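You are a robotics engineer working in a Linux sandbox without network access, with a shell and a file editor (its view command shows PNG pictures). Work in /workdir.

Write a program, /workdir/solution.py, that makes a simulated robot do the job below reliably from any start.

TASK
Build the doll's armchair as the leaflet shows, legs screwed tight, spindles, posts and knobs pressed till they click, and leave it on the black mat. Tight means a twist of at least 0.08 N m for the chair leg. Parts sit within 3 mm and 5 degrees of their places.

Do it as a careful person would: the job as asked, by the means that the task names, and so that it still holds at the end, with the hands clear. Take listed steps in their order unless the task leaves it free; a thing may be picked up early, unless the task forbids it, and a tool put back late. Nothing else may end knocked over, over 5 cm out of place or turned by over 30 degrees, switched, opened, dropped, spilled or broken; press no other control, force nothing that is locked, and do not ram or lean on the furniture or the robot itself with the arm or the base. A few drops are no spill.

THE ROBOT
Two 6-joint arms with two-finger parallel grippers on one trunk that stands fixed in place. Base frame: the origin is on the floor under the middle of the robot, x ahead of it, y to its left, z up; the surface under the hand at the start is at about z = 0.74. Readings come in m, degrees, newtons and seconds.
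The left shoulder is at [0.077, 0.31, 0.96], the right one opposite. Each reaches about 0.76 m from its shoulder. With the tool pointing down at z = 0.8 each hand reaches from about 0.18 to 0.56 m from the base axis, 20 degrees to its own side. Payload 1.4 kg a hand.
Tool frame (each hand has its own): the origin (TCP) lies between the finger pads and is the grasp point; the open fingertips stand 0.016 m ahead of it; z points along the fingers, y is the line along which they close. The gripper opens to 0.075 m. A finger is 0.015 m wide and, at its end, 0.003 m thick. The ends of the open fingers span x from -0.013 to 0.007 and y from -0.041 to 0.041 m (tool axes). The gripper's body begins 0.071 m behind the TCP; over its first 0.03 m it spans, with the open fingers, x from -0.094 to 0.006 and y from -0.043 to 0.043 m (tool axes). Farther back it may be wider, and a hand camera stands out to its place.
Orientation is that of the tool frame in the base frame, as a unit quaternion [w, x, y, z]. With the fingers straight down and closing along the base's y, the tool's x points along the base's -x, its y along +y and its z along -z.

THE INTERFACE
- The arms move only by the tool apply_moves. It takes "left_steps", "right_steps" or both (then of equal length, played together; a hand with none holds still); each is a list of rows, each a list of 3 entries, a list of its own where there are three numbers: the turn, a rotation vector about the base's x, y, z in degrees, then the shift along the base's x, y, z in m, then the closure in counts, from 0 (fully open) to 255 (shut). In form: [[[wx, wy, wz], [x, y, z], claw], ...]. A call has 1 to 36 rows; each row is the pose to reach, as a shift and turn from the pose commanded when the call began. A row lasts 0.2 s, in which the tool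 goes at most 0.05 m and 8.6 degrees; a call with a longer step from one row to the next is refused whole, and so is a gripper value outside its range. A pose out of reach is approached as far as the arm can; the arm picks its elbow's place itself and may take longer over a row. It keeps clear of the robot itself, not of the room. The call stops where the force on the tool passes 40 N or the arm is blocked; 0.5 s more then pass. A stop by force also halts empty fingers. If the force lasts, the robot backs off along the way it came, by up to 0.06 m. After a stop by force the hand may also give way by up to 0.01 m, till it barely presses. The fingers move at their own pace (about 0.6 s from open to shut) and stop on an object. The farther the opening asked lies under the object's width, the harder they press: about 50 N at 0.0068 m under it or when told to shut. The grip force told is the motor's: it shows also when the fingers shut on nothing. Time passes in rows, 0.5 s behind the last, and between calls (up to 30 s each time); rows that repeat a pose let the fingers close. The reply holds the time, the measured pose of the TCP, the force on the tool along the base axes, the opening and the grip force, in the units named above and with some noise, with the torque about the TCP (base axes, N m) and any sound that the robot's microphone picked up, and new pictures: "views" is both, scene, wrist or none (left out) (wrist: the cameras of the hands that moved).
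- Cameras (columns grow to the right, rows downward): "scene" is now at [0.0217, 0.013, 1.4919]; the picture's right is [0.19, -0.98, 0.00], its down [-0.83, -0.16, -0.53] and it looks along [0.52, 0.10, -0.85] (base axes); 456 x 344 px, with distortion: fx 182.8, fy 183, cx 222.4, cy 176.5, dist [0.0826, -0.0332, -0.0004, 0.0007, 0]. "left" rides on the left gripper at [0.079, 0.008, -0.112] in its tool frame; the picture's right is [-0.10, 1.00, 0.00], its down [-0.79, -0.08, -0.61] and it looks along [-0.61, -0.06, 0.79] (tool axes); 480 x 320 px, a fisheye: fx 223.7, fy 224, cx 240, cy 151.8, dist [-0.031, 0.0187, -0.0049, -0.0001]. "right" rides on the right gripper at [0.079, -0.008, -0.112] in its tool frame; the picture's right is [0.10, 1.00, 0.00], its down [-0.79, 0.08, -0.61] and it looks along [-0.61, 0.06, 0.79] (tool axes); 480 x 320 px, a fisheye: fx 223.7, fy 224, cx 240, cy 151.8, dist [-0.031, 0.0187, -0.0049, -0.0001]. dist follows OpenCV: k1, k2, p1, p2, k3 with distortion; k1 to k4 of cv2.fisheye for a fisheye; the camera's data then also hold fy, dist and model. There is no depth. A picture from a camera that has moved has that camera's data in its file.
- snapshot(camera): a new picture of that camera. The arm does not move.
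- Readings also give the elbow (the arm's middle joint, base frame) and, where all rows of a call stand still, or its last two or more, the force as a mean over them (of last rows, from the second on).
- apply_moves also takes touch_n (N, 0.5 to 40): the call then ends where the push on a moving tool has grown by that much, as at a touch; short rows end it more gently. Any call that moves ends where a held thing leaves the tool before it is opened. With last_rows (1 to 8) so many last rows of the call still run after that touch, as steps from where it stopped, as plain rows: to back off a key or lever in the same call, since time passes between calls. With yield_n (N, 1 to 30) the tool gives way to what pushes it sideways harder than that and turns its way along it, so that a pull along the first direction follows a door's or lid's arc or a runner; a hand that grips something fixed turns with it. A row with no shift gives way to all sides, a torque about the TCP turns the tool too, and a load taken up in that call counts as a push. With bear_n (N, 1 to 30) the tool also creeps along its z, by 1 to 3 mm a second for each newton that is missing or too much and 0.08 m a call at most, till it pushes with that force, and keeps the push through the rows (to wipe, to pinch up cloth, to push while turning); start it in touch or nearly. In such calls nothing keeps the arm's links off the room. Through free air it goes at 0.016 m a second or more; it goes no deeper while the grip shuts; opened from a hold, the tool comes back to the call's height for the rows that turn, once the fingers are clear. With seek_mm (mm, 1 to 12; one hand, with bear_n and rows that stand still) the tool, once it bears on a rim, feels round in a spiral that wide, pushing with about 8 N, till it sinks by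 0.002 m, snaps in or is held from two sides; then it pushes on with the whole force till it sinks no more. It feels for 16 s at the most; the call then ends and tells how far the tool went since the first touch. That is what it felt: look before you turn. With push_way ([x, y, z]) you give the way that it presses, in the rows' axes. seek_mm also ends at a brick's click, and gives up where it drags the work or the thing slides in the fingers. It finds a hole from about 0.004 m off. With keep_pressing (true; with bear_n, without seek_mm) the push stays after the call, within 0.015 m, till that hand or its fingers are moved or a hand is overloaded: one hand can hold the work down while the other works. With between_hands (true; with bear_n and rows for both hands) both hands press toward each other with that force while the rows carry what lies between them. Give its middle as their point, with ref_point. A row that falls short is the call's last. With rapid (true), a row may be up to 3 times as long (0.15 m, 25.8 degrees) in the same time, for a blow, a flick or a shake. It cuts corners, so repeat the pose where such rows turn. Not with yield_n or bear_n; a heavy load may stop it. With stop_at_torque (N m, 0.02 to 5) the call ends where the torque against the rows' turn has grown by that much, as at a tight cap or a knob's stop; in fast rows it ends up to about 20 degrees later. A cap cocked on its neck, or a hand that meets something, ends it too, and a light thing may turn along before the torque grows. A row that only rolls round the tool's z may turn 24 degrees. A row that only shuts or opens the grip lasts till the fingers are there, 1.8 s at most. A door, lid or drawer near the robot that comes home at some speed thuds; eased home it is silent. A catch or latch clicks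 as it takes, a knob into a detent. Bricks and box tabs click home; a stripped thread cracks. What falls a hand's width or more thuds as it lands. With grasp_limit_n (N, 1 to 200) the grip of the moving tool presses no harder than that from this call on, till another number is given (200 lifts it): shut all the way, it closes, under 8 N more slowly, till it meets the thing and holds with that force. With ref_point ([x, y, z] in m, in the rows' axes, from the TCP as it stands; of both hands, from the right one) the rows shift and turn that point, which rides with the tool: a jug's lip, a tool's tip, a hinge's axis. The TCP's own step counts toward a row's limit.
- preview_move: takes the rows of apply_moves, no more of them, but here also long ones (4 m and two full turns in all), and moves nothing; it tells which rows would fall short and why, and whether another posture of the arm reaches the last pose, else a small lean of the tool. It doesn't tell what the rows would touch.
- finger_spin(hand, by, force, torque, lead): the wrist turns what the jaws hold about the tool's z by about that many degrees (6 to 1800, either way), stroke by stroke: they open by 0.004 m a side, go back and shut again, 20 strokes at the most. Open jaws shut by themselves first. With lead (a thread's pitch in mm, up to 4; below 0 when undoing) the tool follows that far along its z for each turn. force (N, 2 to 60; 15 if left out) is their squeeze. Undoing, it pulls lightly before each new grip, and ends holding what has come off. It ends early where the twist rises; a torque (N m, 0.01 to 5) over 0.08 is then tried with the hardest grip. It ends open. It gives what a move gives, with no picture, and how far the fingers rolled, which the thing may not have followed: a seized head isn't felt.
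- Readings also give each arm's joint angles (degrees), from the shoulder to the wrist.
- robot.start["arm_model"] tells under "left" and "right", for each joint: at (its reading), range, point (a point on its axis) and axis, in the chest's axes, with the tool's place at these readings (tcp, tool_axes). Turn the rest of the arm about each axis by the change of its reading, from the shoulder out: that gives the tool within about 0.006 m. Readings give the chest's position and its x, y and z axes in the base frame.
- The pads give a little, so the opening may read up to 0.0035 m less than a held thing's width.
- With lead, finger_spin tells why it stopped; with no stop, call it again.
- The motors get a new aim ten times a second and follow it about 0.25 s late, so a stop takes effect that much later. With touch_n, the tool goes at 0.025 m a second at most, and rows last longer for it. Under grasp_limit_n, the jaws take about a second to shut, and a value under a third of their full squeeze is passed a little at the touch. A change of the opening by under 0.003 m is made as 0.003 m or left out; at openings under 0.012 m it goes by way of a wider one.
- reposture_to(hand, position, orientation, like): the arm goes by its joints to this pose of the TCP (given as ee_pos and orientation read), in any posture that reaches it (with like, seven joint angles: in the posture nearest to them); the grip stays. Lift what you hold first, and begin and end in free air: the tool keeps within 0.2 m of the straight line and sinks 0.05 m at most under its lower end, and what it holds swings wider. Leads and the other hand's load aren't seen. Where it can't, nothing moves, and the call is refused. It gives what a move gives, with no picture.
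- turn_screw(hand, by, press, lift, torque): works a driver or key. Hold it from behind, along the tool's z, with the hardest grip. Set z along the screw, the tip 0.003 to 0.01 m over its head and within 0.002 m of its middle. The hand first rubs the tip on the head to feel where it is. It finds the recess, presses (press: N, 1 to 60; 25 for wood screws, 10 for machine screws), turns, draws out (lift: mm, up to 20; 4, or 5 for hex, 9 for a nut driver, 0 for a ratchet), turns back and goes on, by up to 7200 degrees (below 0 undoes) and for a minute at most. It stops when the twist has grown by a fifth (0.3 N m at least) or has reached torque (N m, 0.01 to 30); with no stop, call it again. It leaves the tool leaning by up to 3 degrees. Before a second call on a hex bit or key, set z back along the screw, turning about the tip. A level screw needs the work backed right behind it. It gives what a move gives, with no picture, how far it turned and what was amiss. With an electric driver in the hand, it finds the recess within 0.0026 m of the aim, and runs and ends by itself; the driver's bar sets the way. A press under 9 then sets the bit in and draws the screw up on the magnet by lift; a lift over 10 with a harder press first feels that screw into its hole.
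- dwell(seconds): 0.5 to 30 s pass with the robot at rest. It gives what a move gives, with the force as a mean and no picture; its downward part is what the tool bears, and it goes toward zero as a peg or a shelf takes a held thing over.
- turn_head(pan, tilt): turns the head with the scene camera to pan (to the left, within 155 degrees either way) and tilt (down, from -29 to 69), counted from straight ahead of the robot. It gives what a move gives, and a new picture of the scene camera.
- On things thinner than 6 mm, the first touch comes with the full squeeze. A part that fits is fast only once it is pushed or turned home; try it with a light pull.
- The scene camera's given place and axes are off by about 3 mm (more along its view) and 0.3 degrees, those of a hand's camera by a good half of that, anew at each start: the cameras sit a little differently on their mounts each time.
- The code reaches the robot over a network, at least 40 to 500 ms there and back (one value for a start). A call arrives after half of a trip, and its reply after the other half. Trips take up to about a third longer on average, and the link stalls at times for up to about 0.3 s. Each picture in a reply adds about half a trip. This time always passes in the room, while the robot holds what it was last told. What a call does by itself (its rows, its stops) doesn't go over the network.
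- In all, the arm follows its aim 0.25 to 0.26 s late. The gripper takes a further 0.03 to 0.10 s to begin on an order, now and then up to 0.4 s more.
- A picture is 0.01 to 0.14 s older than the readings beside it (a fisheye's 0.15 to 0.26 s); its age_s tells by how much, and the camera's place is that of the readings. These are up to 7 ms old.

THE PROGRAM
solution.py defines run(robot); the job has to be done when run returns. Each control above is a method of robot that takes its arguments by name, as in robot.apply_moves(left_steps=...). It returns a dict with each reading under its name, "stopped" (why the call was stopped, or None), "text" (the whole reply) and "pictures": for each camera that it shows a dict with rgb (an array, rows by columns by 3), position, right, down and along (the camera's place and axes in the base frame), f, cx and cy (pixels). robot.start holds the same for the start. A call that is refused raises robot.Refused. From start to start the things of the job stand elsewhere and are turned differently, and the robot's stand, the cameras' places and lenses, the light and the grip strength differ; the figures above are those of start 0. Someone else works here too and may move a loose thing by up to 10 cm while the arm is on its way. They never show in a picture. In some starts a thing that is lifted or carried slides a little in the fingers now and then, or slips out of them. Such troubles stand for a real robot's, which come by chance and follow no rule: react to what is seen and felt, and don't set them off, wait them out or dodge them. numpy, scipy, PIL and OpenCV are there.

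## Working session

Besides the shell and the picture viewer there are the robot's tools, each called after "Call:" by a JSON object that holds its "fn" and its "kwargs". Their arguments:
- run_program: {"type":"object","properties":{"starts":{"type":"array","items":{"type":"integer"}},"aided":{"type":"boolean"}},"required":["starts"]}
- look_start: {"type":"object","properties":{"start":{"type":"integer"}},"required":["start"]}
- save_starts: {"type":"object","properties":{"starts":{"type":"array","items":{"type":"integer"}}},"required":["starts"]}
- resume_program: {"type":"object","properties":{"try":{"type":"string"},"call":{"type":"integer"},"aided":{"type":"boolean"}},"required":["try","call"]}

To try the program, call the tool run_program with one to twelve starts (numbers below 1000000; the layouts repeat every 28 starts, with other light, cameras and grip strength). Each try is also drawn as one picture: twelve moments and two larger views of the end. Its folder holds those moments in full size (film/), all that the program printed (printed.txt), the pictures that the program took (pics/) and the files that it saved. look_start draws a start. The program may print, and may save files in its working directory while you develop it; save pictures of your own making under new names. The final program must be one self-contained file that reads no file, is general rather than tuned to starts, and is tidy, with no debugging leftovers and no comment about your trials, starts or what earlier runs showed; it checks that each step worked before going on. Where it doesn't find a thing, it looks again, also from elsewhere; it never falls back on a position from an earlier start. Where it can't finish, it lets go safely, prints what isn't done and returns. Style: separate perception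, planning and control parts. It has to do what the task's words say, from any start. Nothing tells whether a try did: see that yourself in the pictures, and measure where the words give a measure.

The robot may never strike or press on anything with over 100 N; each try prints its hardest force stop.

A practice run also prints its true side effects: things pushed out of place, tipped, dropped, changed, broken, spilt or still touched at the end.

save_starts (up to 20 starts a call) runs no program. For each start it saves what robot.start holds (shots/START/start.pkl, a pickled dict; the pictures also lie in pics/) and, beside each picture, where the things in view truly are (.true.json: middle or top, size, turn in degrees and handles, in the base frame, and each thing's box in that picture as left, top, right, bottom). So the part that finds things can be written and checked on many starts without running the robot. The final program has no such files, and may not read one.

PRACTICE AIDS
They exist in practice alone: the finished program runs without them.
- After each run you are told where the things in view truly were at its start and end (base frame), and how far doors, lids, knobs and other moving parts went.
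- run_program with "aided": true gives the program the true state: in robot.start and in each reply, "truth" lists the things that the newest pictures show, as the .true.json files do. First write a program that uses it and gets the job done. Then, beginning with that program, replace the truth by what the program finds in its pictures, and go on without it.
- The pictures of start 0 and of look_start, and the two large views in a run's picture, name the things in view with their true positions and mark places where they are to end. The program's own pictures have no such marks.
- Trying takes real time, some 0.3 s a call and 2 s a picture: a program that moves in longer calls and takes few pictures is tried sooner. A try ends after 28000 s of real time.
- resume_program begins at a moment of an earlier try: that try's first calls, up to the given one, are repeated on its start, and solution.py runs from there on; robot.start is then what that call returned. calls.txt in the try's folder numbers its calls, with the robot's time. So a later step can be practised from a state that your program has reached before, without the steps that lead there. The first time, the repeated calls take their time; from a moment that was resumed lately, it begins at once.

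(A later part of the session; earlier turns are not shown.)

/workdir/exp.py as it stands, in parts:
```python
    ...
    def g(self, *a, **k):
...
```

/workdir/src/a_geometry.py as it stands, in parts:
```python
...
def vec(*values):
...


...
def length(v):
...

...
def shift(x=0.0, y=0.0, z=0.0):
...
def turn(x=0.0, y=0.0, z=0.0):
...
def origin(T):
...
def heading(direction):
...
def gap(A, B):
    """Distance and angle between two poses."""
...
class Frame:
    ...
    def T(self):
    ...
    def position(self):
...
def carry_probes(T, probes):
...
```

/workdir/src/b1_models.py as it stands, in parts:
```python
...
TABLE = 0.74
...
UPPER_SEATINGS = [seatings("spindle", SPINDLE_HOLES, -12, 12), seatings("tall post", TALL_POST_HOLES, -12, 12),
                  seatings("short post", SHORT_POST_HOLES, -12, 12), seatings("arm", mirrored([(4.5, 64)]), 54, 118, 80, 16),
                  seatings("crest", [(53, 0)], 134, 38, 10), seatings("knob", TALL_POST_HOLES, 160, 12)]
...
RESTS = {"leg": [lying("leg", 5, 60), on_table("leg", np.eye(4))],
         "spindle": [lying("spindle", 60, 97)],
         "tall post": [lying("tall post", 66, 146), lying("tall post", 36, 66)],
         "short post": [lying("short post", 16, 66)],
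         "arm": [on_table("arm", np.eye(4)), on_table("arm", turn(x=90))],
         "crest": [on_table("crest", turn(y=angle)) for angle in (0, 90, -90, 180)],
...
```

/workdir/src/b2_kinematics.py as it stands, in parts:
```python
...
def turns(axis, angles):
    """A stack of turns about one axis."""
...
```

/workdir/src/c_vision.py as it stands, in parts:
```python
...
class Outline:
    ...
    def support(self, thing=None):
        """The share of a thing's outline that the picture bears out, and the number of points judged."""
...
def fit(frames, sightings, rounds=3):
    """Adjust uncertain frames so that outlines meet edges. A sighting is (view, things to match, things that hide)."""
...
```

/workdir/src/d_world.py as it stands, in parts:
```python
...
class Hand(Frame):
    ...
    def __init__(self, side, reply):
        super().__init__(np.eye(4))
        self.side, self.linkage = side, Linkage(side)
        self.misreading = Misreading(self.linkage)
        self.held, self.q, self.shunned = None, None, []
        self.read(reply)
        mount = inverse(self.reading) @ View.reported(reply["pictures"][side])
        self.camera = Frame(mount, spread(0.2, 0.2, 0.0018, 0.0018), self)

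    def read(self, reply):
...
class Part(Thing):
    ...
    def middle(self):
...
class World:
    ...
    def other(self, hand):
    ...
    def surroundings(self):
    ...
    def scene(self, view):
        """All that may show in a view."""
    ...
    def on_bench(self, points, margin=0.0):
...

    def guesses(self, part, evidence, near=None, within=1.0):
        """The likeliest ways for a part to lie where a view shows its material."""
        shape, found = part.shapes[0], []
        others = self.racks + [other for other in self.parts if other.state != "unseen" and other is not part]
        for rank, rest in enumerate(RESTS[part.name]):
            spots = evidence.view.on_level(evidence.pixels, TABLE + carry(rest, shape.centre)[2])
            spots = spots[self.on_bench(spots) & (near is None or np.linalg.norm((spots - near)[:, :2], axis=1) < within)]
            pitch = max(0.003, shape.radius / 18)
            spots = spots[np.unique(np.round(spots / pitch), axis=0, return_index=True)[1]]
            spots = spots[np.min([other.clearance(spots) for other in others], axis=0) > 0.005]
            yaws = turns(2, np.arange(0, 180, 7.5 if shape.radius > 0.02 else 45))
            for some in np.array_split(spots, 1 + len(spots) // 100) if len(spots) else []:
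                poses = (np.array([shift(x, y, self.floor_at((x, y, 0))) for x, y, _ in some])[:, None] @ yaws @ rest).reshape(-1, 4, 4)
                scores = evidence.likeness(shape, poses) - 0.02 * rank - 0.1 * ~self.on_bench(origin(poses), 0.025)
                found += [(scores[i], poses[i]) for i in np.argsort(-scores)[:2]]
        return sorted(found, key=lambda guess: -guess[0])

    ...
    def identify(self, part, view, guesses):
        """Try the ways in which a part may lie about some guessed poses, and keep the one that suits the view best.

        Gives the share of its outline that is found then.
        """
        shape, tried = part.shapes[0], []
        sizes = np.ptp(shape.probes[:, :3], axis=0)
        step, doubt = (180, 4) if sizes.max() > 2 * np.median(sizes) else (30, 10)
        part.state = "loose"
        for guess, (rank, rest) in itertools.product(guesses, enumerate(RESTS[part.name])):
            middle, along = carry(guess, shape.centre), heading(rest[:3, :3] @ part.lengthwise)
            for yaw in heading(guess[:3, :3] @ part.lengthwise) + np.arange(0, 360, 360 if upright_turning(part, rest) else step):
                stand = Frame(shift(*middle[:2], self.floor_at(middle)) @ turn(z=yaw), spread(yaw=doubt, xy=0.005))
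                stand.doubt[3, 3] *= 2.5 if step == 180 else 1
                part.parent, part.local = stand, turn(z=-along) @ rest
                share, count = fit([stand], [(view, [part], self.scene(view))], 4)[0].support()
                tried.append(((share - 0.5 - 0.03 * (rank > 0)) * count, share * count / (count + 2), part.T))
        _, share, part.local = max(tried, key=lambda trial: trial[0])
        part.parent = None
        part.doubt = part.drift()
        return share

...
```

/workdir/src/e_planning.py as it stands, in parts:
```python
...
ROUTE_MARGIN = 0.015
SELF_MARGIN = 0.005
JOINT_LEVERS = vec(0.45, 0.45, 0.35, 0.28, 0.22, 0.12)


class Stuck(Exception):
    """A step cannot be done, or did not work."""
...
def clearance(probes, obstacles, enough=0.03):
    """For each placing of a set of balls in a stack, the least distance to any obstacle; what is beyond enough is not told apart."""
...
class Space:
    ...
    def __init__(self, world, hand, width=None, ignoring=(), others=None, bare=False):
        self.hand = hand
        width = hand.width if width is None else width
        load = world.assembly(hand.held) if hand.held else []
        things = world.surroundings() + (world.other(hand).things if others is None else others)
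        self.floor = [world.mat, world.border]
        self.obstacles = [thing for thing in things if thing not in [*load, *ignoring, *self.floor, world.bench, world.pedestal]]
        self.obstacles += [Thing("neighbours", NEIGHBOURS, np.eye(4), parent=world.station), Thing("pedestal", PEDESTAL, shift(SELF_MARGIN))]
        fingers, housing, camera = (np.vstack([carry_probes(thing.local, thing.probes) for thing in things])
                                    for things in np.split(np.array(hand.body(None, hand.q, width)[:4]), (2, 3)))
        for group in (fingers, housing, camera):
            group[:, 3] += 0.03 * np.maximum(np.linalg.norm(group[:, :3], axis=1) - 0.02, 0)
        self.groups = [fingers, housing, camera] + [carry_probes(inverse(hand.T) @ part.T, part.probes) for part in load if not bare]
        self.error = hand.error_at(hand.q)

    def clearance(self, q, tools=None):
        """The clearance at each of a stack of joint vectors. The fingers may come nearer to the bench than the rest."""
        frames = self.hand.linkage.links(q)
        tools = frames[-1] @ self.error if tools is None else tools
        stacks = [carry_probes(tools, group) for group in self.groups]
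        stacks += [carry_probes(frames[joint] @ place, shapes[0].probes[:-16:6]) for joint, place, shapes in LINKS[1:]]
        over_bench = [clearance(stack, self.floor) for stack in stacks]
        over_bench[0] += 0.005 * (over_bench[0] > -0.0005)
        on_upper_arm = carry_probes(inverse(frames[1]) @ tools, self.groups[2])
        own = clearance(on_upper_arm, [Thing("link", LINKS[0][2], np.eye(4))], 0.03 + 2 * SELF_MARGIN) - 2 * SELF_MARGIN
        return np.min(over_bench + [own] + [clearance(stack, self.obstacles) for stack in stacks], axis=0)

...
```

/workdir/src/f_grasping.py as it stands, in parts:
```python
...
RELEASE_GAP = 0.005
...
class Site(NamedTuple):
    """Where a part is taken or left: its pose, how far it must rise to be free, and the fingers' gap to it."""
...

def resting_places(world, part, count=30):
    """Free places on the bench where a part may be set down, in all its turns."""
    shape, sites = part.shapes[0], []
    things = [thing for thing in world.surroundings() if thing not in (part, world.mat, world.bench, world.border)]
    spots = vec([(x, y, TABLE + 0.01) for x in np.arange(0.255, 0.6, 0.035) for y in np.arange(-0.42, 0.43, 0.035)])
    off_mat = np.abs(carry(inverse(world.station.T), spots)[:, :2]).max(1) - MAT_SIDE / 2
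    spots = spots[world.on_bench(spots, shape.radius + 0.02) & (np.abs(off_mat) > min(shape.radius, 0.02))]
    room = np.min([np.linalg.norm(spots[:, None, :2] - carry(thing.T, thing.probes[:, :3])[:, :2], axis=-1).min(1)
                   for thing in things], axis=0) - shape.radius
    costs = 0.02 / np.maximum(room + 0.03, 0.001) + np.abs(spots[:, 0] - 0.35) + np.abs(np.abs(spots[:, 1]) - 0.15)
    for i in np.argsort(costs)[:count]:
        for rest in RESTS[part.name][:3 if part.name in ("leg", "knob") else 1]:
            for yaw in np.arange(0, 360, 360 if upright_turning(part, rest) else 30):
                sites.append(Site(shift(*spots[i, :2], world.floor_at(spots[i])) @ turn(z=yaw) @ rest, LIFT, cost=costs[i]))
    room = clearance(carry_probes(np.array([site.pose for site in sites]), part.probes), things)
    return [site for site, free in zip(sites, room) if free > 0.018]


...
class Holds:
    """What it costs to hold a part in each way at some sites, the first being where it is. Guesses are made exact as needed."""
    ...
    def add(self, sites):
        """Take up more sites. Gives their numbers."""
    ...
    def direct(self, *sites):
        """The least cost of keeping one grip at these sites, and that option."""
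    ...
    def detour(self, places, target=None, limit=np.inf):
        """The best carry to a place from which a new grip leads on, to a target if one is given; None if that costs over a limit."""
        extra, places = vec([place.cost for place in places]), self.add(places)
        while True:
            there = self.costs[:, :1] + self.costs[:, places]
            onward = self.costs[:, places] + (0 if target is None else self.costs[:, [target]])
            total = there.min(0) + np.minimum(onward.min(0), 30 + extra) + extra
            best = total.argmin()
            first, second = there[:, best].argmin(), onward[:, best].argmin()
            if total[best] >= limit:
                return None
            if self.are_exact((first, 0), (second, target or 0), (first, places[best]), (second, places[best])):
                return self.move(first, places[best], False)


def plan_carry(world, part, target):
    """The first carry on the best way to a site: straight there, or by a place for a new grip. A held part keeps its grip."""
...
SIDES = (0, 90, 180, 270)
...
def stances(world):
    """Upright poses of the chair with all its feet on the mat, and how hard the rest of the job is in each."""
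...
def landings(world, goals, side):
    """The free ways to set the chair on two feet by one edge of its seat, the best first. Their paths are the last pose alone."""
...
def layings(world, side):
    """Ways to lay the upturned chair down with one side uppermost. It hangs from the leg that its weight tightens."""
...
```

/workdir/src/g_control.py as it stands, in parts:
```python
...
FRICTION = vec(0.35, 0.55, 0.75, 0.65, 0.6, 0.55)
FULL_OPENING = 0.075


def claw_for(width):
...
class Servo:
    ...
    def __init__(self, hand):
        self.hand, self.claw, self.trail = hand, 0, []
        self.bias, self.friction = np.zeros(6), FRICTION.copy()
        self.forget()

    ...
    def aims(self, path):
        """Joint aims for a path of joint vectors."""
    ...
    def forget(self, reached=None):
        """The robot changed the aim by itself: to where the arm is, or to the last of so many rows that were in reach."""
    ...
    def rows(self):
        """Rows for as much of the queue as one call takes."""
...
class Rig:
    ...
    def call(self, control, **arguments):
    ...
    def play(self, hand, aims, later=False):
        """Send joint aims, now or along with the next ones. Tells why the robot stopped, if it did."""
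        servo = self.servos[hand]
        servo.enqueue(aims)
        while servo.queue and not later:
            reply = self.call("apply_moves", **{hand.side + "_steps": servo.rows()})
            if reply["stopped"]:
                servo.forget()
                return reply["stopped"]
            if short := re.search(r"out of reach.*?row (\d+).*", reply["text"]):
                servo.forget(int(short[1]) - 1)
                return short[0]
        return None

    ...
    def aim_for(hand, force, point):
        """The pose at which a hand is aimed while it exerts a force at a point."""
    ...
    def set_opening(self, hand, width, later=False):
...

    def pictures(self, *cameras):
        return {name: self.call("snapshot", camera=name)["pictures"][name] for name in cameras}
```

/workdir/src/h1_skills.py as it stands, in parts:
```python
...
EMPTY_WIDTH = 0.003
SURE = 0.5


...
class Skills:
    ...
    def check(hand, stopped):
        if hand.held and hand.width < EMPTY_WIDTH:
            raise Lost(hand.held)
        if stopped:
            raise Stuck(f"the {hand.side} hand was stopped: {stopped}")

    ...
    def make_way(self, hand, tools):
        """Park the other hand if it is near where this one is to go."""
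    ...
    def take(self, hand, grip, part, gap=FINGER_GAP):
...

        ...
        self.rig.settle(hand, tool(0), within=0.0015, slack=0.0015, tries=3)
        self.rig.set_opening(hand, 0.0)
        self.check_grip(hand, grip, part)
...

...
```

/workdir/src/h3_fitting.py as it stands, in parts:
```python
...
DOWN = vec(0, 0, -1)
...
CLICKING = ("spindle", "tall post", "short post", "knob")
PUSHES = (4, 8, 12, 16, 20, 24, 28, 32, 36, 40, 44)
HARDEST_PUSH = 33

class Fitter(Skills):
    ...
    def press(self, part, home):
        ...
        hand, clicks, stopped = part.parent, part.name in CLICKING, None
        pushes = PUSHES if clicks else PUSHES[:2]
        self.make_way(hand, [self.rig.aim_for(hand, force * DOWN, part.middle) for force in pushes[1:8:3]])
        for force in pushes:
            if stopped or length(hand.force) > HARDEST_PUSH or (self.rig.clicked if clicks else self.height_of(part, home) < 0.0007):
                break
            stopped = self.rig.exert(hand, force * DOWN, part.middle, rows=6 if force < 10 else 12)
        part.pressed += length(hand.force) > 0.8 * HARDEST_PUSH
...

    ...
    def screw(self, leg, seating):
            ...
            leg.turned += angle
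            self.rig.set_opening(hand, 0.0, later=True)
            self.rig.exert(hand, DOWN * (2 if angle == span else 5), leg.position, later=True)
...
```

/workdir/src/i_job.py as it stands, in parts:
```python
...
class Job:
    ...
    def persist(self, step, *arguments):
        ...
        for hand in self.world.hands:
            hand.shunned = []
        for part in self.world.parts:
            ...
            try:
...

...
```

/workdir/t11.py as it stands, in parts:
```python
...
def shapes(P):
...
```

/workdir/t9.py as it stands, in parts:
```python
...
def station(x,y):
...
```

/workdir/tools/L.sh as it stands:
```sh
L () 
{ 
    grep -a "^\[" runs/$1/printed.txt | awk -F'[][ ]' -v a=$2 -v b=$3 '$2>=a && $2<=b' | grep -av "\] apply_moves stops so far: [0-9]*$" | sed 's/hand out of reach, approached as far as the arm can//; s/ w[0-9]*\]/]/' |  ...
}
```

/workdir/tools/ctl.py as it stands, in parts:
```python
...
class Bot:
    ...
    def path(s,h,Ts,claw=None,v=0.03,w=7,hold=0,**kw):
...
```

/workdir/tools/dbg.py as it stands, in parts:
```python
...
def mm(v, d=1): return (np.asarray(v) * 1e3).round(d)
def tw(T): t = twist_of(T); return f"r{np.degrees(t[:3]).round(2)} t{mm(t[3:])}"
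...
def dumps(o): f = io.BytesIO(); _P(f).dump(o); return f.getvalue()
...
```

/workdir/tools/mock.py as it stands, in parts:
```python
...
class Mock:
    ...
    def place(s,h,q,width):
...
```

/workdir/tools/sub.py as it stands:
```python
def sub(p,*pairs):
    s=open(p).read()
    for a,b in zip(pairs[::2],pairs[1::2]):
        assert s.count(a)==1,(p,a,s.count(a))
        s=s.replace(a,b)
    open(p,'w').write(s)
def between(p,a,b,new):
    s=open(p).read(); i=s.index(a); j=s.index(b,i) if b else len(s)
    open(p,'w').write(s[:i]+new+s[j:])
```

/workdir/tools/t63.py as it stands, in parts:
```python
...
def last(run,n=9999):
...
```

```bash
cd /workdir && export OMP_NUM_THREADS=1 && python3 tools/t62.py | cut -c1-230; grep -a "## TROUBLE" runs/017_start33/printed.txt | cut -c1-250
```

```text
start33 641 left the arm would meet the robot's body; short by 0.006 m and 1. 
   aim [ -47.   11.  141.   32.   35. -106.] [0.264 0.17  0.795] ped [38. 29. -7. 98. 60. 35.] own [135. 131. 166.] other [200. 200. 200. 200. 200. 200.] 
   at  [ -45.   10.  140.   34.   33. -104.] ped [ 43.  37.  -1. 107.  70.  44.] own [137. 133. 165.] other [200. 200. 200. 200. 200. 200.]
start33 645 left the arm would meet the robot's body; short by 0.009 m and 1. 
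   aim [ -48.   13.  141.   32.   36. -109.] [0.263 0.169 0.792] ped [36. 24. -8. 93. 55. 30.] own [134. 128. 166.] other [200. 200. 200. 200. 200. 200.] 
   at  [ -48.   10.  139.   34.   37. -109.] ped [ 44.  32.  -0. 109.  71.  36.] own [138. 133. 171.] other [200. 200. 200. 200. 200. 200.]
start33 648 left the arm would meet the robot's body; short by 0.004 m and 0. 
   aim [ -49.    8.  138.   37.   36. -110.] [0.272 0.154 0.818] ped [ 43.  36.  -1. 120.  82.  47.] own [137. 132. 172.] other [200. 200. 200. 200. 200. 200.] 
   at  [ -49.   10.  139.   35.   36. -109.] ped [ 40.  32.  -4. 109.  71.  37.] own [135. 130. 169.] other [200. 200. 200. 200. 200. 200.]
start33 652 left the arm would meet the robot's body; short by 0.007 m and 1. 
   aim [ -49.   10.  139.   36.   36. -110.] [0.264 0.161 0.807] ped [ 37.  29.  -7. 109.  70.  36.] own [132. 128. 168.] other [200. 200. 200. 200. 200. 200.] 
   at  [ -50.    8.  137.   38.   36. -111.] ped [ 39.  32.  -5. 120.  82.  45.] own [135. 130. 171.] other [200. 200. 200. 200. 200. 200.]
start33 656 left the arm would meet the robot's body; short by 0.009 m and 2. 
   aim [ -47.   12.  141.   31.   35. -107.] [0.261 0.172 0.79 ] ped [36. 25. -8. 93. 54. 33.] own [133. 128. 164.] other [200. 200. 200. 200. 200. 200.] 
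   at  [ -48.   10.  139.   33.   35. -109.] ped [ 43.  33.  -0. 107.  70.  36.] own [138. 133. 171.] other [200. 200. 200. 200. 200. 200.]
start33 659 left the arm would meet the robot's body; short by 0.004 m and 0. 
   aim [ -48.    8.  138.   36.   35. -109.] [0.27  0.154 0.815] ped [ 42.  35.  -1. 119.  81.  46.] own [136. 132. 171.] other [200. 200. 200. 200. 200. 200.] 
   at  [ -48.   10.  139.   34.   35. -109.] ped [ 41.  32.  -2. 109.  71.  36.] own [136. 131. 170.] other [200. 200. 200. 200. 200. 200.]
start35 793 right the arm would meet the other arm; short by 0.01 m and 4.0 de 
   aim [ 56.  15.  68.  80. -40.  51.] [ 0.331 -0.043  1.082] ped [178. 200. 171. 186. 200. 200.] own [197. 167. 161.] other [ 23.  20.  83. 109.  70.  16.] 
   at  [ 58.  15.  68.  80. -43.  56.] ped [179. 200. 163. 180. 200. 200.] own [198. 167. 171.] other [ 29.  27.  80. 116.  74.  20.]
start36 723 left the arm would meet the robot's body; short by 0.004 m and 0. 
   aim [ -6.   7. 160.  15. -49.  86.] [0.202 0.19  0.78 ] ped [ 7.  7. 27. 63. 61. 27.] own [96. 68. 91.] other [ 79.  78. 155.  85.  96.  97.] 
   at  [ -4.   7. 160.  15. -48.  87.] ped [ 9.  9. 29. 64. 62. 28.] own [96. 68. 91.] other [ 81.  80. 155.  87.  98.  98.]
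start46 874 left the arm would meet the robot's body; short by 0.005 m and 0. 
   aim [ 60.  35. 124.  48. -14. -26.] [0.198 0.42  0.781] ped [ 13.  40.  17. 111. 139. 104.] own [152. 149.  77.] other [200. 200. 200. 200. 200. 200.] 
   at  [ 60.  35. 123.  50. -14. -25.] ped [ 14.  45.  16. 118. 144. 108.] own [152. 150.  76.] other [200. 200. 200. 200. 200. 200.]
[641 1540s w2255] ## TROUBLE the left hand was stopped: out of reach, approached as far as the arm can: row 26 (row 26: the arm would meet the robot's body; short by 0.006 m and 1.0 degrees) check < travel < take < take_as_planned < pick_up < bring <
[645 1551s w2268] ## TROUBLE the left hand was stopped: out of reach, approached as far as the arm can: row 6 (row 6: the arm would meet the robot's body; short by 0.009 m and 1.0 degrees) check < travel < take < take_as_planned < pick_up < bring < m
[648 1556s w2271] ## TROUBLE the left hand was stopped: out of reach, approached as far as the arm can: row 3 (row 3: the arm would meet the robot's body; short by 0.004 m and 0.0 degrees) check < glide < withdraw < recover < persist
[652 1563s w2278] ## TROUBLE the left hand was stopped: out of reach, approached as far as the arm can: row 1 (row 1: the arm would meet the robot's body; short by 0.007 m and 1.0 degrees) check < travel < take < take_as_planned < pick_up < bring < m
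[656 1571s w2288] ## TROUBLE the left hand was stopped: out of reach, approached as far as the arm can: row 5 (row 5: the arm would meet the robot's body; short by 0.009 m and 2.0 degrees) check < travel < take < take_as_planned < pick_up < bring < m
```

```bash
cd /workdir && export OMP_NUM_THREADS=1 && cat > /tmp/e1.py <<'EOF'
exec(open('/workdir/tools/sub.py').read())
sub('src/e_planning.py','''SELF_MARGIN = 0.005
''','''SELF_MARGIN = 0.005
PEDESTAL_MARGINS = (0.01, 0.01, 0.002)
''',
'''        self.hand = hand
        width =''','''        self.hand, self.pedestal = hand, world.pedestal
        width =''',
'''The fingers may come nearer to the bench than the rest."""
''','''The fingers may come nearer to the bench than the rest.

        The robot keeps its distance from its pedestal by where it reads the hand to be, so that counts as well.
        """
''',
'''        return np.min(over_bench + [own] +''','''        as_read = [clearance(carry_probes(frames[-1], group), [self.pedestal], 0.07) - margin - self.hand.wariness
                   for group, margin in zip(self.groups, PEDESTAL_MARGINS)]
        return np.min(over_bench + as_read + [own] +''')
sub('src/d_world.py','self.held, self.q, self.shunned = None, None, []','self.held, self.q, self.shunned, self.wariness = None, None, [], 0.0')
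sub('src/g_control.py','''                servo.forget(int(short[1]) - 1)
''','''                servo.forget(int(short[1]) - 1)
                hand.wariness += 0.005 * ("robot's body" in short[0])
''')
sub('src/i_job.py','hand.shunned = []','hand.shunned, hand.wariness = [], 0.0')
sub('src/h1_skills.py','''            raise Stuck(f"the {hand.side} hand was stopped: {stopped}")''','''            raise (NoWay if "other arm" in stopped else Stuck)(f"the {hand.side} hand was stopped: {stopped}")''')
sub('src/h3_fitting.py','''PUSHES = (4, 8, 12, 16, 20, 24, 28, 32, 36, 40, 44)
''','''PRESS_STRIDE = 0.015
''',
'''        pushes = PUSHES if clicks else PUSHES[:2]
        self.make_way(hand, [self.rig.aim_for(hand, force * DOWN, part.middle) for force in pushes[1:8:3]])
        for force in pushes:
''','''        aims = [self.rig.aim_for(hand, force * DOWN, part.middle) for force in ((8, 20, 32) if clicks else (8,))]
        self.make_way(hand, aims)
        step = min(4, 8 * PRESS_STRIDE / gap(hand.T, aims[0])[0])
        for force in np.arange(step, 45 if clicks else 9, step):
''',
'rows=6 if force < 10 else 12)','rows=5)')
EOF
python3 /tmp/e1.py; cat tools/t63.py | cut -c1-250; . tools/L.sh; grep -a "##" runs/017_start35/printed.txt | tail -32 | cut -c1-190
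```

```text
exec(open('/workdir/tools/libd.py').read())
import glob,time
def last(run,n=9999):
    f=max(f for f in glob.glob(f'runs/{run}/look/*.pkl') if int(f[-8:-4])<=n); w=look(f)[0]; print(f); return w
if __name__=='__main__':
    w=last('017_start35',897); k=[p for p in w.parts if p.name=='knob']; print([(p.state,p.middle.round(3)) for p in k])
    p=k[1] if k[1].middle[1]<0.2 else k[0]
    print('rack',[ (r.position.round(3),np.ptp(r.probes[:,:3],axis=0).round(3)) for r in w.racks][:1], [ (t.name,mm(t.clearance(p.middle[None]))) for t in w.surroundings() if t.clearance(p.middle[None])<0.1])
    h=Holds(w,p); print(len(h.options),h.direct(0),[ (a.side,g.width) for a,g in h.options if not g.square])
    w=last('017_start53',545); print(tw(w.chair.T), w.station.position)
    goals=stances(w); print(len(goals[0]),goals[1].min())
    for side in SIDES:
        ways=landings(w,goals,side); L=list(layings(w,side)); print(side,len(ways),ways[0].cost if ways else None,len(L))
[760 1689s w2489] ##  took left  arm held [0.359 0.21  0.747] x-90 z[0. 0. 1.] lean 30 w 26.5
[774 1721s w2529] ##  engaged 118.0 arm pins [[-38.7, -1.1, 109.5], [49.3, -1.1, 109.7]] tilt [-0.1 -0.1  0. ] F [ 3.9 -2.7  1.9] click False
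[780 1730s w2547] ##  engaged 80.0 arm pins [[-38.9, 0.1, 72.5], [49.1, 0.0, 72.6]] tilt [ 0.2 -0.  -0. ] F [ 3.7 -1.9  2. ] click False
[784 1737s w2565] ##  engaged 16.0 arm pins [[-39.5, -0.4, 9.1], [48.5, -0.2, 9.5]] tilt [-0.1 -0.3  0.2] F [-0.3  0.1  1.1] click False
[786 1741s w2572] ##   push 4.0 arm pins [[-39.5, -0.3, 0.1], [48.5, -0.2, 0.4]] tilt [-0.  -0.2  0.1] F [ 2.3 -0.4  7.4] click False 
[787 1743s w2577] ##   push None arm pins [[-39.4, -0.5, 0.1], [48.6, -0.4, 0.4]] tilt [-0.1 -0.2  0.1] F [0.3 0.3 2.9] click False 
[791 1748s w2585] CHECKPOINT ## mounted arm
[793 1753s w2592] ## TROUBLE the right hand was stopped: out of reach, approached as far as the arm can: row 3 (row 3: the arm would meet the other arm; short by 0.01 m and 4.0 degrees) chec
[808 1783s w2627] ##  took right  crest held [ 0.475 -0.282  0.753] x-6 z[-0. -0.  1.] lean 40 w 19.2
[822 1811s w2661] ##  engaged 38.0 crest pins [[0.1, 64.9, 34.9], [0.3, -63.1, 33.8]] tilt [ 0.5 -0.4  0.1] F [4.5 1.8 2.3] click False
[827 1818s w2680] ##  engaged 10.0 crest pins [[0.2, 64.8, -0.0], [0.1, -63.2, 0.1]] tilt [-0.1 -0.1 -0. ] F [3.6 2.2 2.9] click False
[829 1822s w2689] ##   push 4.0 crest pins [[-0.7, 64.0, -0.5], [-0.4, -64.0, -1.1]] tilt [ 0.3 -0.5  0.1] F [4.5 1.1 4.7] click False 
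[830 1824s w2693] ##   push None crest pins [[-0.6, 64.4, 0.8], [-0.1, -63.6, -0.2]] tilt [ 0.5 -0.7  0.2] F [3.2 1.2 1. ] click False 
[834 1828s w2701] CHECKPOINT ## mounted crest
[841 1848s w2727] ##  took left askew knob held [0.502 0.338 0.747] x-55 z[ 0.81  0.59 -0.  ] lean 46 w 22.4
[846 1865s w2751] ## TROUBLE the knob is not where it should be check < glide < put_down < set_down < bring < mount < persist
[853 1879s w2768] ##  inspect [ 0.253 -0.139  0.754] False knob
[858 1900s w2792] ##  inspect [0.649 0.06  0.749] False knob
[860 1904s w2796] ##  inspect [ 0.206 -0.465  0.749] False knob
[862 1908s w2801] ##  inspect [ 0.204 -0.286  0.753] False knob
[869 1933s w2831] ##  inspect [ 0.542 -0.172  0.749] False knob
[875 1948s w2850] ##  inspect [0.505 0.161 0.749] False knob
[877 1952s w2856] ##  inspect [0.504 0.182 0.749] False knob
[884 1966s w2872] ##  inspect [0.545 0.125 0.749] False knob
[890 1980s w2891] ##  inspect [0.536 0.123 0.749] True knob loose [0.514 0.144 0.749] x91 z[-0.03  1.    0.  ]
[890 1980s w2895] ## TROUBLE no way to bring the knob to its place plan_carry < bring < mount < persist
[892 1986s w2903] ## TROUBLE no way to bring the knob to its place plan_carry < bring < mount < persist
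[894 1991s w2910] ## TROUBLE no way to bring the knob to its place plan_carry < bring < mount < persist
[896 1996s w2918] ## TROUBLE no way to bring the knob to its place plan_carry < bring < mount < persist
[898 2001s w2925] ## GIVING UP no way to bring the knob to its place
[902 2016s w2936] ## undone ['2 x knob']
[902 2016s w2937] ## END cpu 164
```

```bash
cd /workdir && export OMP_NUM_THREADS=1 && . tools/L.sh; L 017_start35 834 851 230; cat > tools/t69.py <<'EOF'
exec(open('/workdir/tools/t63.py').read().split("if __name__")[0])
def fix(w):
    for h in w.hands: h.wariness=0.
    return w
if __name__=='__main__':
    w=fix(last('017_start35',897)); k=[p for p in w.parts if p.name=='knob']; print([(p.state,p.middle.round(3)) for p in k], w.station.position, w.chair.position, heading(w.chair.T[:3,0]))
    p=[x for x in k if x.state=='unseen'][0]; p.state='loose'; p.parent=None; p.local=shift(0.514,0.144,TABLE)@turn(z=91-heading(RESTS['knob'][0][:3,2]))@RESTS['knob'][0]; print(p.middle,p.T[:3,2])
    print([ (t.name,mm(t.clearance(p.middle[None]))) for t in w.surroundings() if t.clearance(p.middle[None])<0.12])
    h=Holds(w,p); print(len(h.options),h.direct(0),[ (a.side,g.width) for a,g in h.options if not g.square])
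    open('/tmp/w35.pkl','wb').write(dumps(w))
EOF
python3 tools/t69.py; ls runs/017_start35/ runs/017_start35/film | tr '\n' ' '; python3 - <<'EOF'
import cv2,numpy as np
a=[cv2.resize(cv2.imread(f'/workdir/runs/017_start35/look/{n}.jpg')[:, :960],(640,427)) for n in ('0838','0844','0890_knob','0884')if __import__('os').path.exists(f'/workdir/runs/017_start35/look/{n}.jpg')]
a+=[0*a[0]]*(4-len(a)); cv2.imwrite('/tmp/s.png',np.vstack([np.hstack(a[:2]),np.hstack(a[2:])]))
EOF
```

```text
[834 1828s] look 0.84/600 0.89/550 | l  r[-0.03  0.04  0.03] t[-0.1  0.2  0.2] | r  r[-0.13 -0.08 -0.07] t[-0.9  0.6 -0.7] | crest 0.84 r[ 0.12 -1.73  0.05] t[-0.1  0.7 -0. ] | seat 0.84 r[0.11 0.11 0.15] t[-0.3  0.5 -0.2]
[834 1828s] CHECKPOINT ## mounted crest
[837 1840s] look 0.89/505 | l  r[-0.13 -0.14  0.03] t[-0.5  0.6 -0.5] | knob 0.57 r[0.33 0.02 0.  ] t[-0.   0.6 -0. ]
[838 1843s] left [0.4683 0.3412 0.7803] q [ 10.  29. 132. -24. -12.  11.] lag [-0.6  1.1 -1.1 -0.3 -0.2  0.4] F [-3.8  0.5  1.9] M [0.   0.05 0.02] w 45.6 miss [-0.2  1.2  0.7] [-0.  -0.2  0.4]
[839 1843s] look 0.87/506 | l  r[ 0.14 -0.16  0.04] t[-0.5  0.6 -0.7] | knob 0.46 r[ 0.13  0.03 -0.  ] t[-0.   0.2 -0.4]
[839 1843s] look 0.89/505 | l  r[ 0.14 -0.16  0.04] t[-0.5  0.6 -0.8] | knob 0.61 r[ 4.55  1.41 -0.01] t[ 3.3 -2.8  2.6]
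[840 1847s] left [0.4951 0.3378 0.758 ] q [  9.  37. 124. -24. -15.  14.] lag [-0.5  1.  -1.  -0.1  0.6 -0.5] F [-3.6 -0.4  2.2] M [ 0.03  0.06 -0.03] w 45.6 miss [0.9 1.3 0.8] [ 0.1 -0.4  0.3]
[840 1847s]   settle True [0.9 1.3 0.8]
[841 1848s] ##  took left askew knob held [0.502 0.338 0.747] x-55 z[ 0.81  0.59 -0.  ] lean 46 w 22.4
[842 1851s] left [0.4952 0.3406 0.7904] q [  9.  31. 124. -17. -15.  14.] lag [-0.4 -0.6 -0.9  1.1  0.1 -0.5] F [-0.4 -0.4 -1.9] M [ 0.08 -0.08 -0.02] w 22.3 miss [ 1.   0.7 -1.5] [ 0.1 -0.2  0.2]
[844 1862s] look 0.95/651 | l  r[ 0.05 -0.01  0.13] t[-1.1 -1.9  1.8]
[845 1863s] apply_moves heard: thud | stopped in row 1 (left hand): the held thing left the tool; the commanded pose is now the measured one
[845 1863s]   settle False [-1.9 -1.9 -0.3]
[846 1865s] apply_moves heard: thud
[846 1865s] left [ 0.2516 -0.1312  0.7639] q [-61.  39. 118. -20. -12.  10.] lag [ 0.3  1.1 -0.2 -0.5 -0.3  0.3] F [-0.7 -0.5  2.9] M [0.06 0.   0.07] w 0.0 miss [-1.6  0.7 -0.7] [0.2 0.  0. ]
[846 1865s] ## TROUBLE the knob is not where it should be check < glide < put_down < set_down < bring < mount < persist
[850 1872s] left [ 0.2464 -0.111   0.808 ] q [-60.  28. 122. -13. -13.  11.] lag [ 0.1 -0.5 -0.2  0.9 -0.1  0.2] F [ 0.9 -3.1 -1.2] M [-0.02  0.    0.05] w 38.1 miss [-1.2  1.1 -3.5] [ 0.2  0.2 -0.1]
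runs/017_start35/look/0890.pkl
[('loose', array([0.43 , 0.345, 0.749])), ('unseen', array([ 0.253, -0.139,  0.754]))] [ 0.4276 -0.0157  0.74  ] [0.3934 0.0067 0.8605] -16.48021048680706
[0.514  0.144  0.7493] [-0.0175  0.9998  0.    ]
[('mat', array([34.3])), ('bench', array([9.3])), ('border', array([9.5])), ('rack', array([-3.])), ('seat', array([93.7])), ('knob', array([-9.])), ('leg', array([95.3]))]
22 (np.float64(inf), np.int64(0)) []
runs/017_start35/: calls.txt ck film film.png log.pkl look pics printed.txt solution.py  runs/017_start35/film: 00_0s.png 01_69s.png 02_141s.png 03_292s.png 04_593s.png 05_820s.png 06_1018s.png 07_1067s.png 08_1231s.png 09_1685s.png 10_1869s.png 11_2016s.png 
```

View /tmp/s.png

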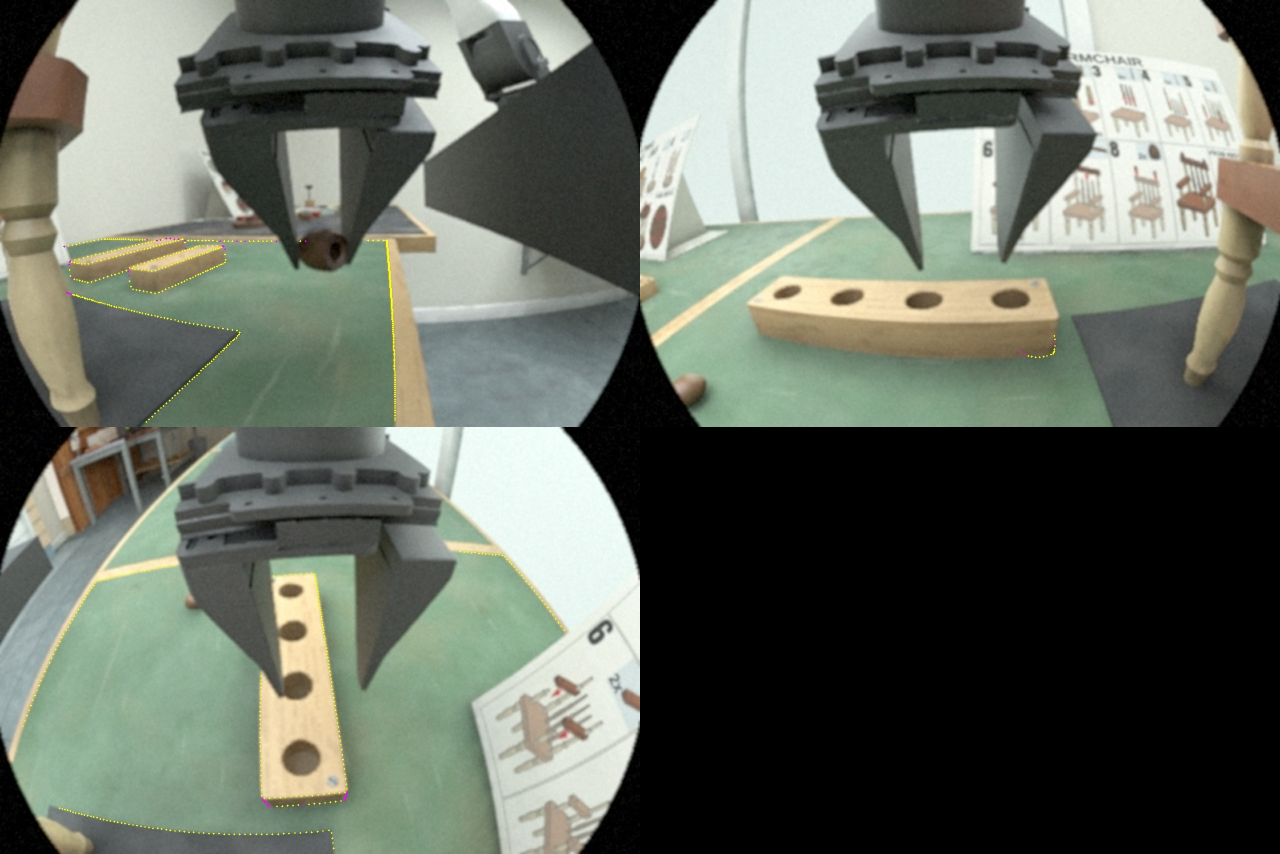

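```bash
cd /workdir && export OMP_NUM_THREADS=1 && . tools/L.sh; L 017_start35 850 890 150 | grep -a "identify\|inspect"; python3 - <<'EOF'
import cv2,numpy as np,glob
a=cv2.imread('/workdir/runs/017_start35/film.png'); print(a.shape)
h=a.shape[0]; cv2.imwrite('/tmp/s.png',a[int(h*0.55):])
print(sorted(glob.glob('/workdir/runs/017_start35/pics/*scene.png'))[-3:])
EOF
```

```text
[853 1879s] ##  inspect [ 0.253 -0.139  0.754] False knob
[858 1900s] ##  inspect [0.649 0.06  0.749] False knob
[860 1904s] ##  inspect [ 0.206 -0.465  0.749] False knob
[862 1908s] ##  inspect [ 0.204 -0.286  0.753] False knob
[869 1933s] ##  inspect [ 0.542 -0.172  0.749] False knob
[875 1948s] identify 0.19 knob loose [0.515 0.155 0.749] x33 z[-0.79 -0.51 -0.34]
[875 1948s] ##  inspect [0.505 0.161 0.749] False knob
[877 1952s] ##  inspect [0.504 0.182 0.749] False knob
[884 1966s] ##  inspect [0.545 0.125 0.749] False knob
[890 1980s] identify 0.68 knob loose [0.514 0.144 0.749] x91 z[-0.03  1.    0.  ]
[890 1980s] ##  inspect [0.536 0.123 0.749] True knob loose [0.514 0.144 0.749] x91 z[-0.03  1.    0.  ]
(1000, 1280, 3)
['/workdir/runs/017_start35/pics/531_scene.png', '/workdir/runs/017_start35/pics/538_scene.png', '/workdir/runs/017_start35/pics/914_scene.png']
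```

View /tmp/s.png

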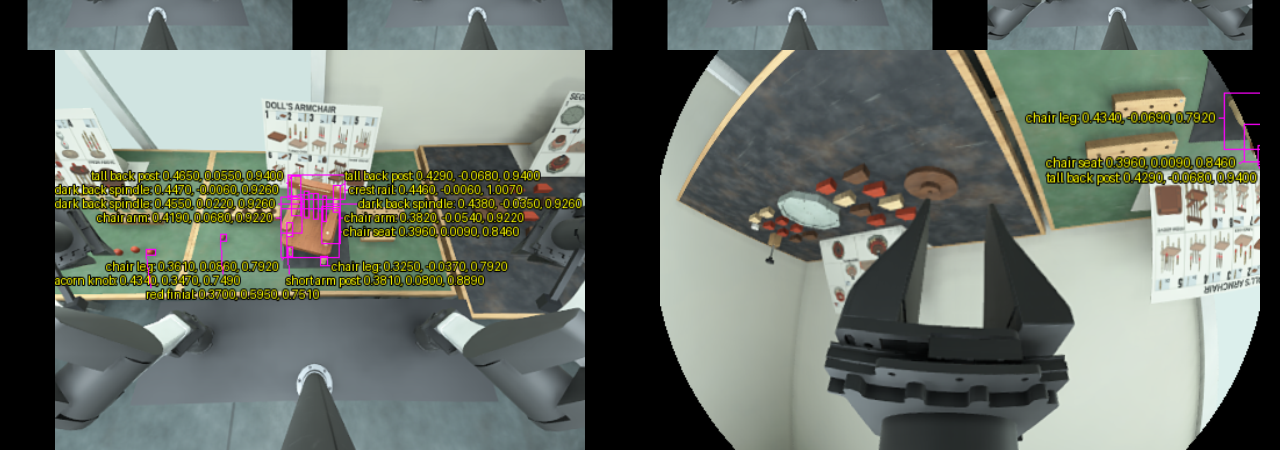

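```bash
cd /workdir && export OMP_NUM_THREADS=1 && cat > /tmp/e1.py <<'EOF'
exec(open('/workdir/tools/sub.py').read())
sub('src/g_control.py','''FULL_OPENING = 0.075
''','''FULL_OPENING = 0.075
FULL_SQUEEZE = 200
''',
'''        self.hand, self.claw, self.trail = hand, 0, []
''','''        self.hand, self.claw, self.trail = hand, 0, []
        self.squeeze, self.settings = FULL_SQUEEZE, {}
''',
'''            reply = self.call("apply_moves", **{hand.side + "_steps": servo.rows()})
''','''            reply = self.call("apply_moves", **{hand.side + "_steps": servo.rows()}, **servo.settings)
            servo.settings = {}
''',
'''    def pictures(self''','''    def shut(self, hand, squeeze=FULL_SQUEEZE, later=False):
        servo = self.servos[hand]
        if squeeze != servo.squeeze:
            servo.squeeze, servo.settings = squeeze, {"grasp_limit_n": squeeze}
        return self.set_opening(hand, 0.0, later)

    def pictures(self''')
sub('src/h1_skills.py','self.rig.set_opening(hand, 0.0)','self.rig.shut(hand, FULL_SQUEEZE if grip.square else LIGHT_SQUEEZE)','SURE = 0.5\n','LIGHT_SQUEEZE = 9\nSURE = 0.5\n')
sub('src/h3_fitting.py','self.rig.set_opening(hand, 0.0, later=True)','self.rig.shut(hand, later=True)')
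sub('src/f_grasping.py','''def resting_places(world, part, count=30):
    """Free places on the bench where a part may be set down, in all its turns."""
''','''def resting_places(world, part):
    """Free places on the bench where a part may be set down, in all its turns: the handiest ones, and some near where it is."""
''',
'world.on_bench(spots, shape.radius + 0.02)','world.on_bench(spots, max(shape.radius + 0.02, 0.06))',
'''    for i in np.argsort(costs)[:count]:
''','''    for i in np.union1d(np.argsort(costs)[:28], np.argsort(costs + 10 * np.linalg.norm(spots - part.middle, axis=1))[:8]):
''',
'''        extra, places = vec([place.cost for place in places]), self.add(places)
        while True:
            there = self.costs[:, :1] + self.costs[:, places]
''','''        distances = [length(origin(place.pose) - self.part.position) for place in places]
        risks = np.outer([1 if grip.square else 20 for _, grip in self.options], distances)
        extra, places = vec([place.cost for place in places]), self.add(places)
        while True:
            there = self.costs[:, :1] + self.costs[:, places] + risks
''')
sub('src/d_world.py','''        shape, found = part.shapes[0], []
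        others = self.racks + [other for other in self.parts if other.state != "unseen" and other is not part]
''','''        shape, found = part.shapes[0], []
''',
'''            spots = spots[np.min([other.clearance(spots) for other in others], axis=0) > 0.005]
''','''            spots = spots[self.have_room(part, spots)]
''',
'''    def guesses(self, part''','''    def have_room(self, part, points):
        """At which of some points the middle of a part would not be inside something else."""
        others = self.racks + [other for other in self.parts if other.state != "unseen" and other is not part]
        return np.min([other.clearance(points) for other in others], axis=0) > 0.004

    def guesses(self, part''',
'''                share, count = fit([stand], [(view, [part], self.scene(view))], 4)[0].support()
''','''                share, count = fit([stand], [(view, [part], self.scene(view))], 4)[0].support()
                share *= self.have_room(part, part.middle[None])[0]
''')
EOF
python3 /tmp/e1.py; cat > tools/t70.py <<'EOF'
exec(open('/workdir/tools/t69.py').read().split("if __name__=='__main__':\n    w=fix")[0])
w=fix(last('017_start35',837)); k=[p for p in w.parts if p.name=='knob']; print([(p.state,p.middle.round(3)) for p in k])
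for p in k:
  for x in UPPER_SEATINGS[-1]:
    t=time.time(); m=plan_carry(w,p,Site(w.chair.T@x.pose,x.mouths[0]+0.02,RELEASE_GAP)); print(p.middle.round(3),m.hand.side,m.grip.square,m.last,origin(m.target.pose).round(3),'t%.0f'%(time.time()-t))
w=fix(last('017_start53',545)); print(tw(w.chair.T), heading(w.chair.T[:3,0]),w.station.position)
for n in (40,130,250,370): x=last('017_start53',n); print(x.chair.position.round(3),round(heading(x.chair.T[:3,0])))
open('/tmp/w53.pkl','wb').write(dumps(w))
t=time.time(); goals=stances(w); print(len(goals[0]),goals[1].min(),time.time()-t)
for side in SIDES:
    t=time.time(); ways=landings(w,goals,side); t1=time.time(); L=list(layings(w,side)); print(side,len(ways),ways[0].cost if ways else None,len(L),t1-t,time.time()-t1)
EOF
python3 tools/t70.py
```

```text
runs/017_start35/look/0837.pkl
[('loose', array([0.43 , 0.345, 0.749])), ('loose', array([0.497, 0.336, 0.749]))]
[0.43  0.345 0.749] left True True [0.462 0.052 1.021] t1
[0.43  0.345 0.749] left True True [ 0.426 -0.07   1.02 ] t1
[0.497 0.336 0.749] left False False [0.455 0.309 0.749] t2
[0.497 0.336 0.749] left False False [0.455 0.309 0.749] t2
runs/017_start53/look/0544.pkl
r[-150.37   98.93    0.02] t[281.4 162.1 743. ] -66.68324558902677 [0.3278 0.1304 0.74  ]
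runs/017_start53/look/0040.pkl
[0.309 0.136 0.742] -7
runs/017_start53/look/0129.pkl
[0.323 0.141 0.743] -18
runs/017_start53/look/0245.pkl
[0.325 0.154 0.743] -30
runs/017_start53/look/0367.pkl
[0.284 0.171 0.743] -58
170 2.852865863314471 0.23160600662231445
0 32 6.0256640802177674 0 0.3603048324584961 1.5672099590301514
90 226 4.3235121371914245 0 0.37784337997436523 0.7507085800170898
180 76 4.721403677196459 9 1.292525291442871 1.0615262985229492
270 0 None 9 1.1054081916809082 1.5466039180755615
```

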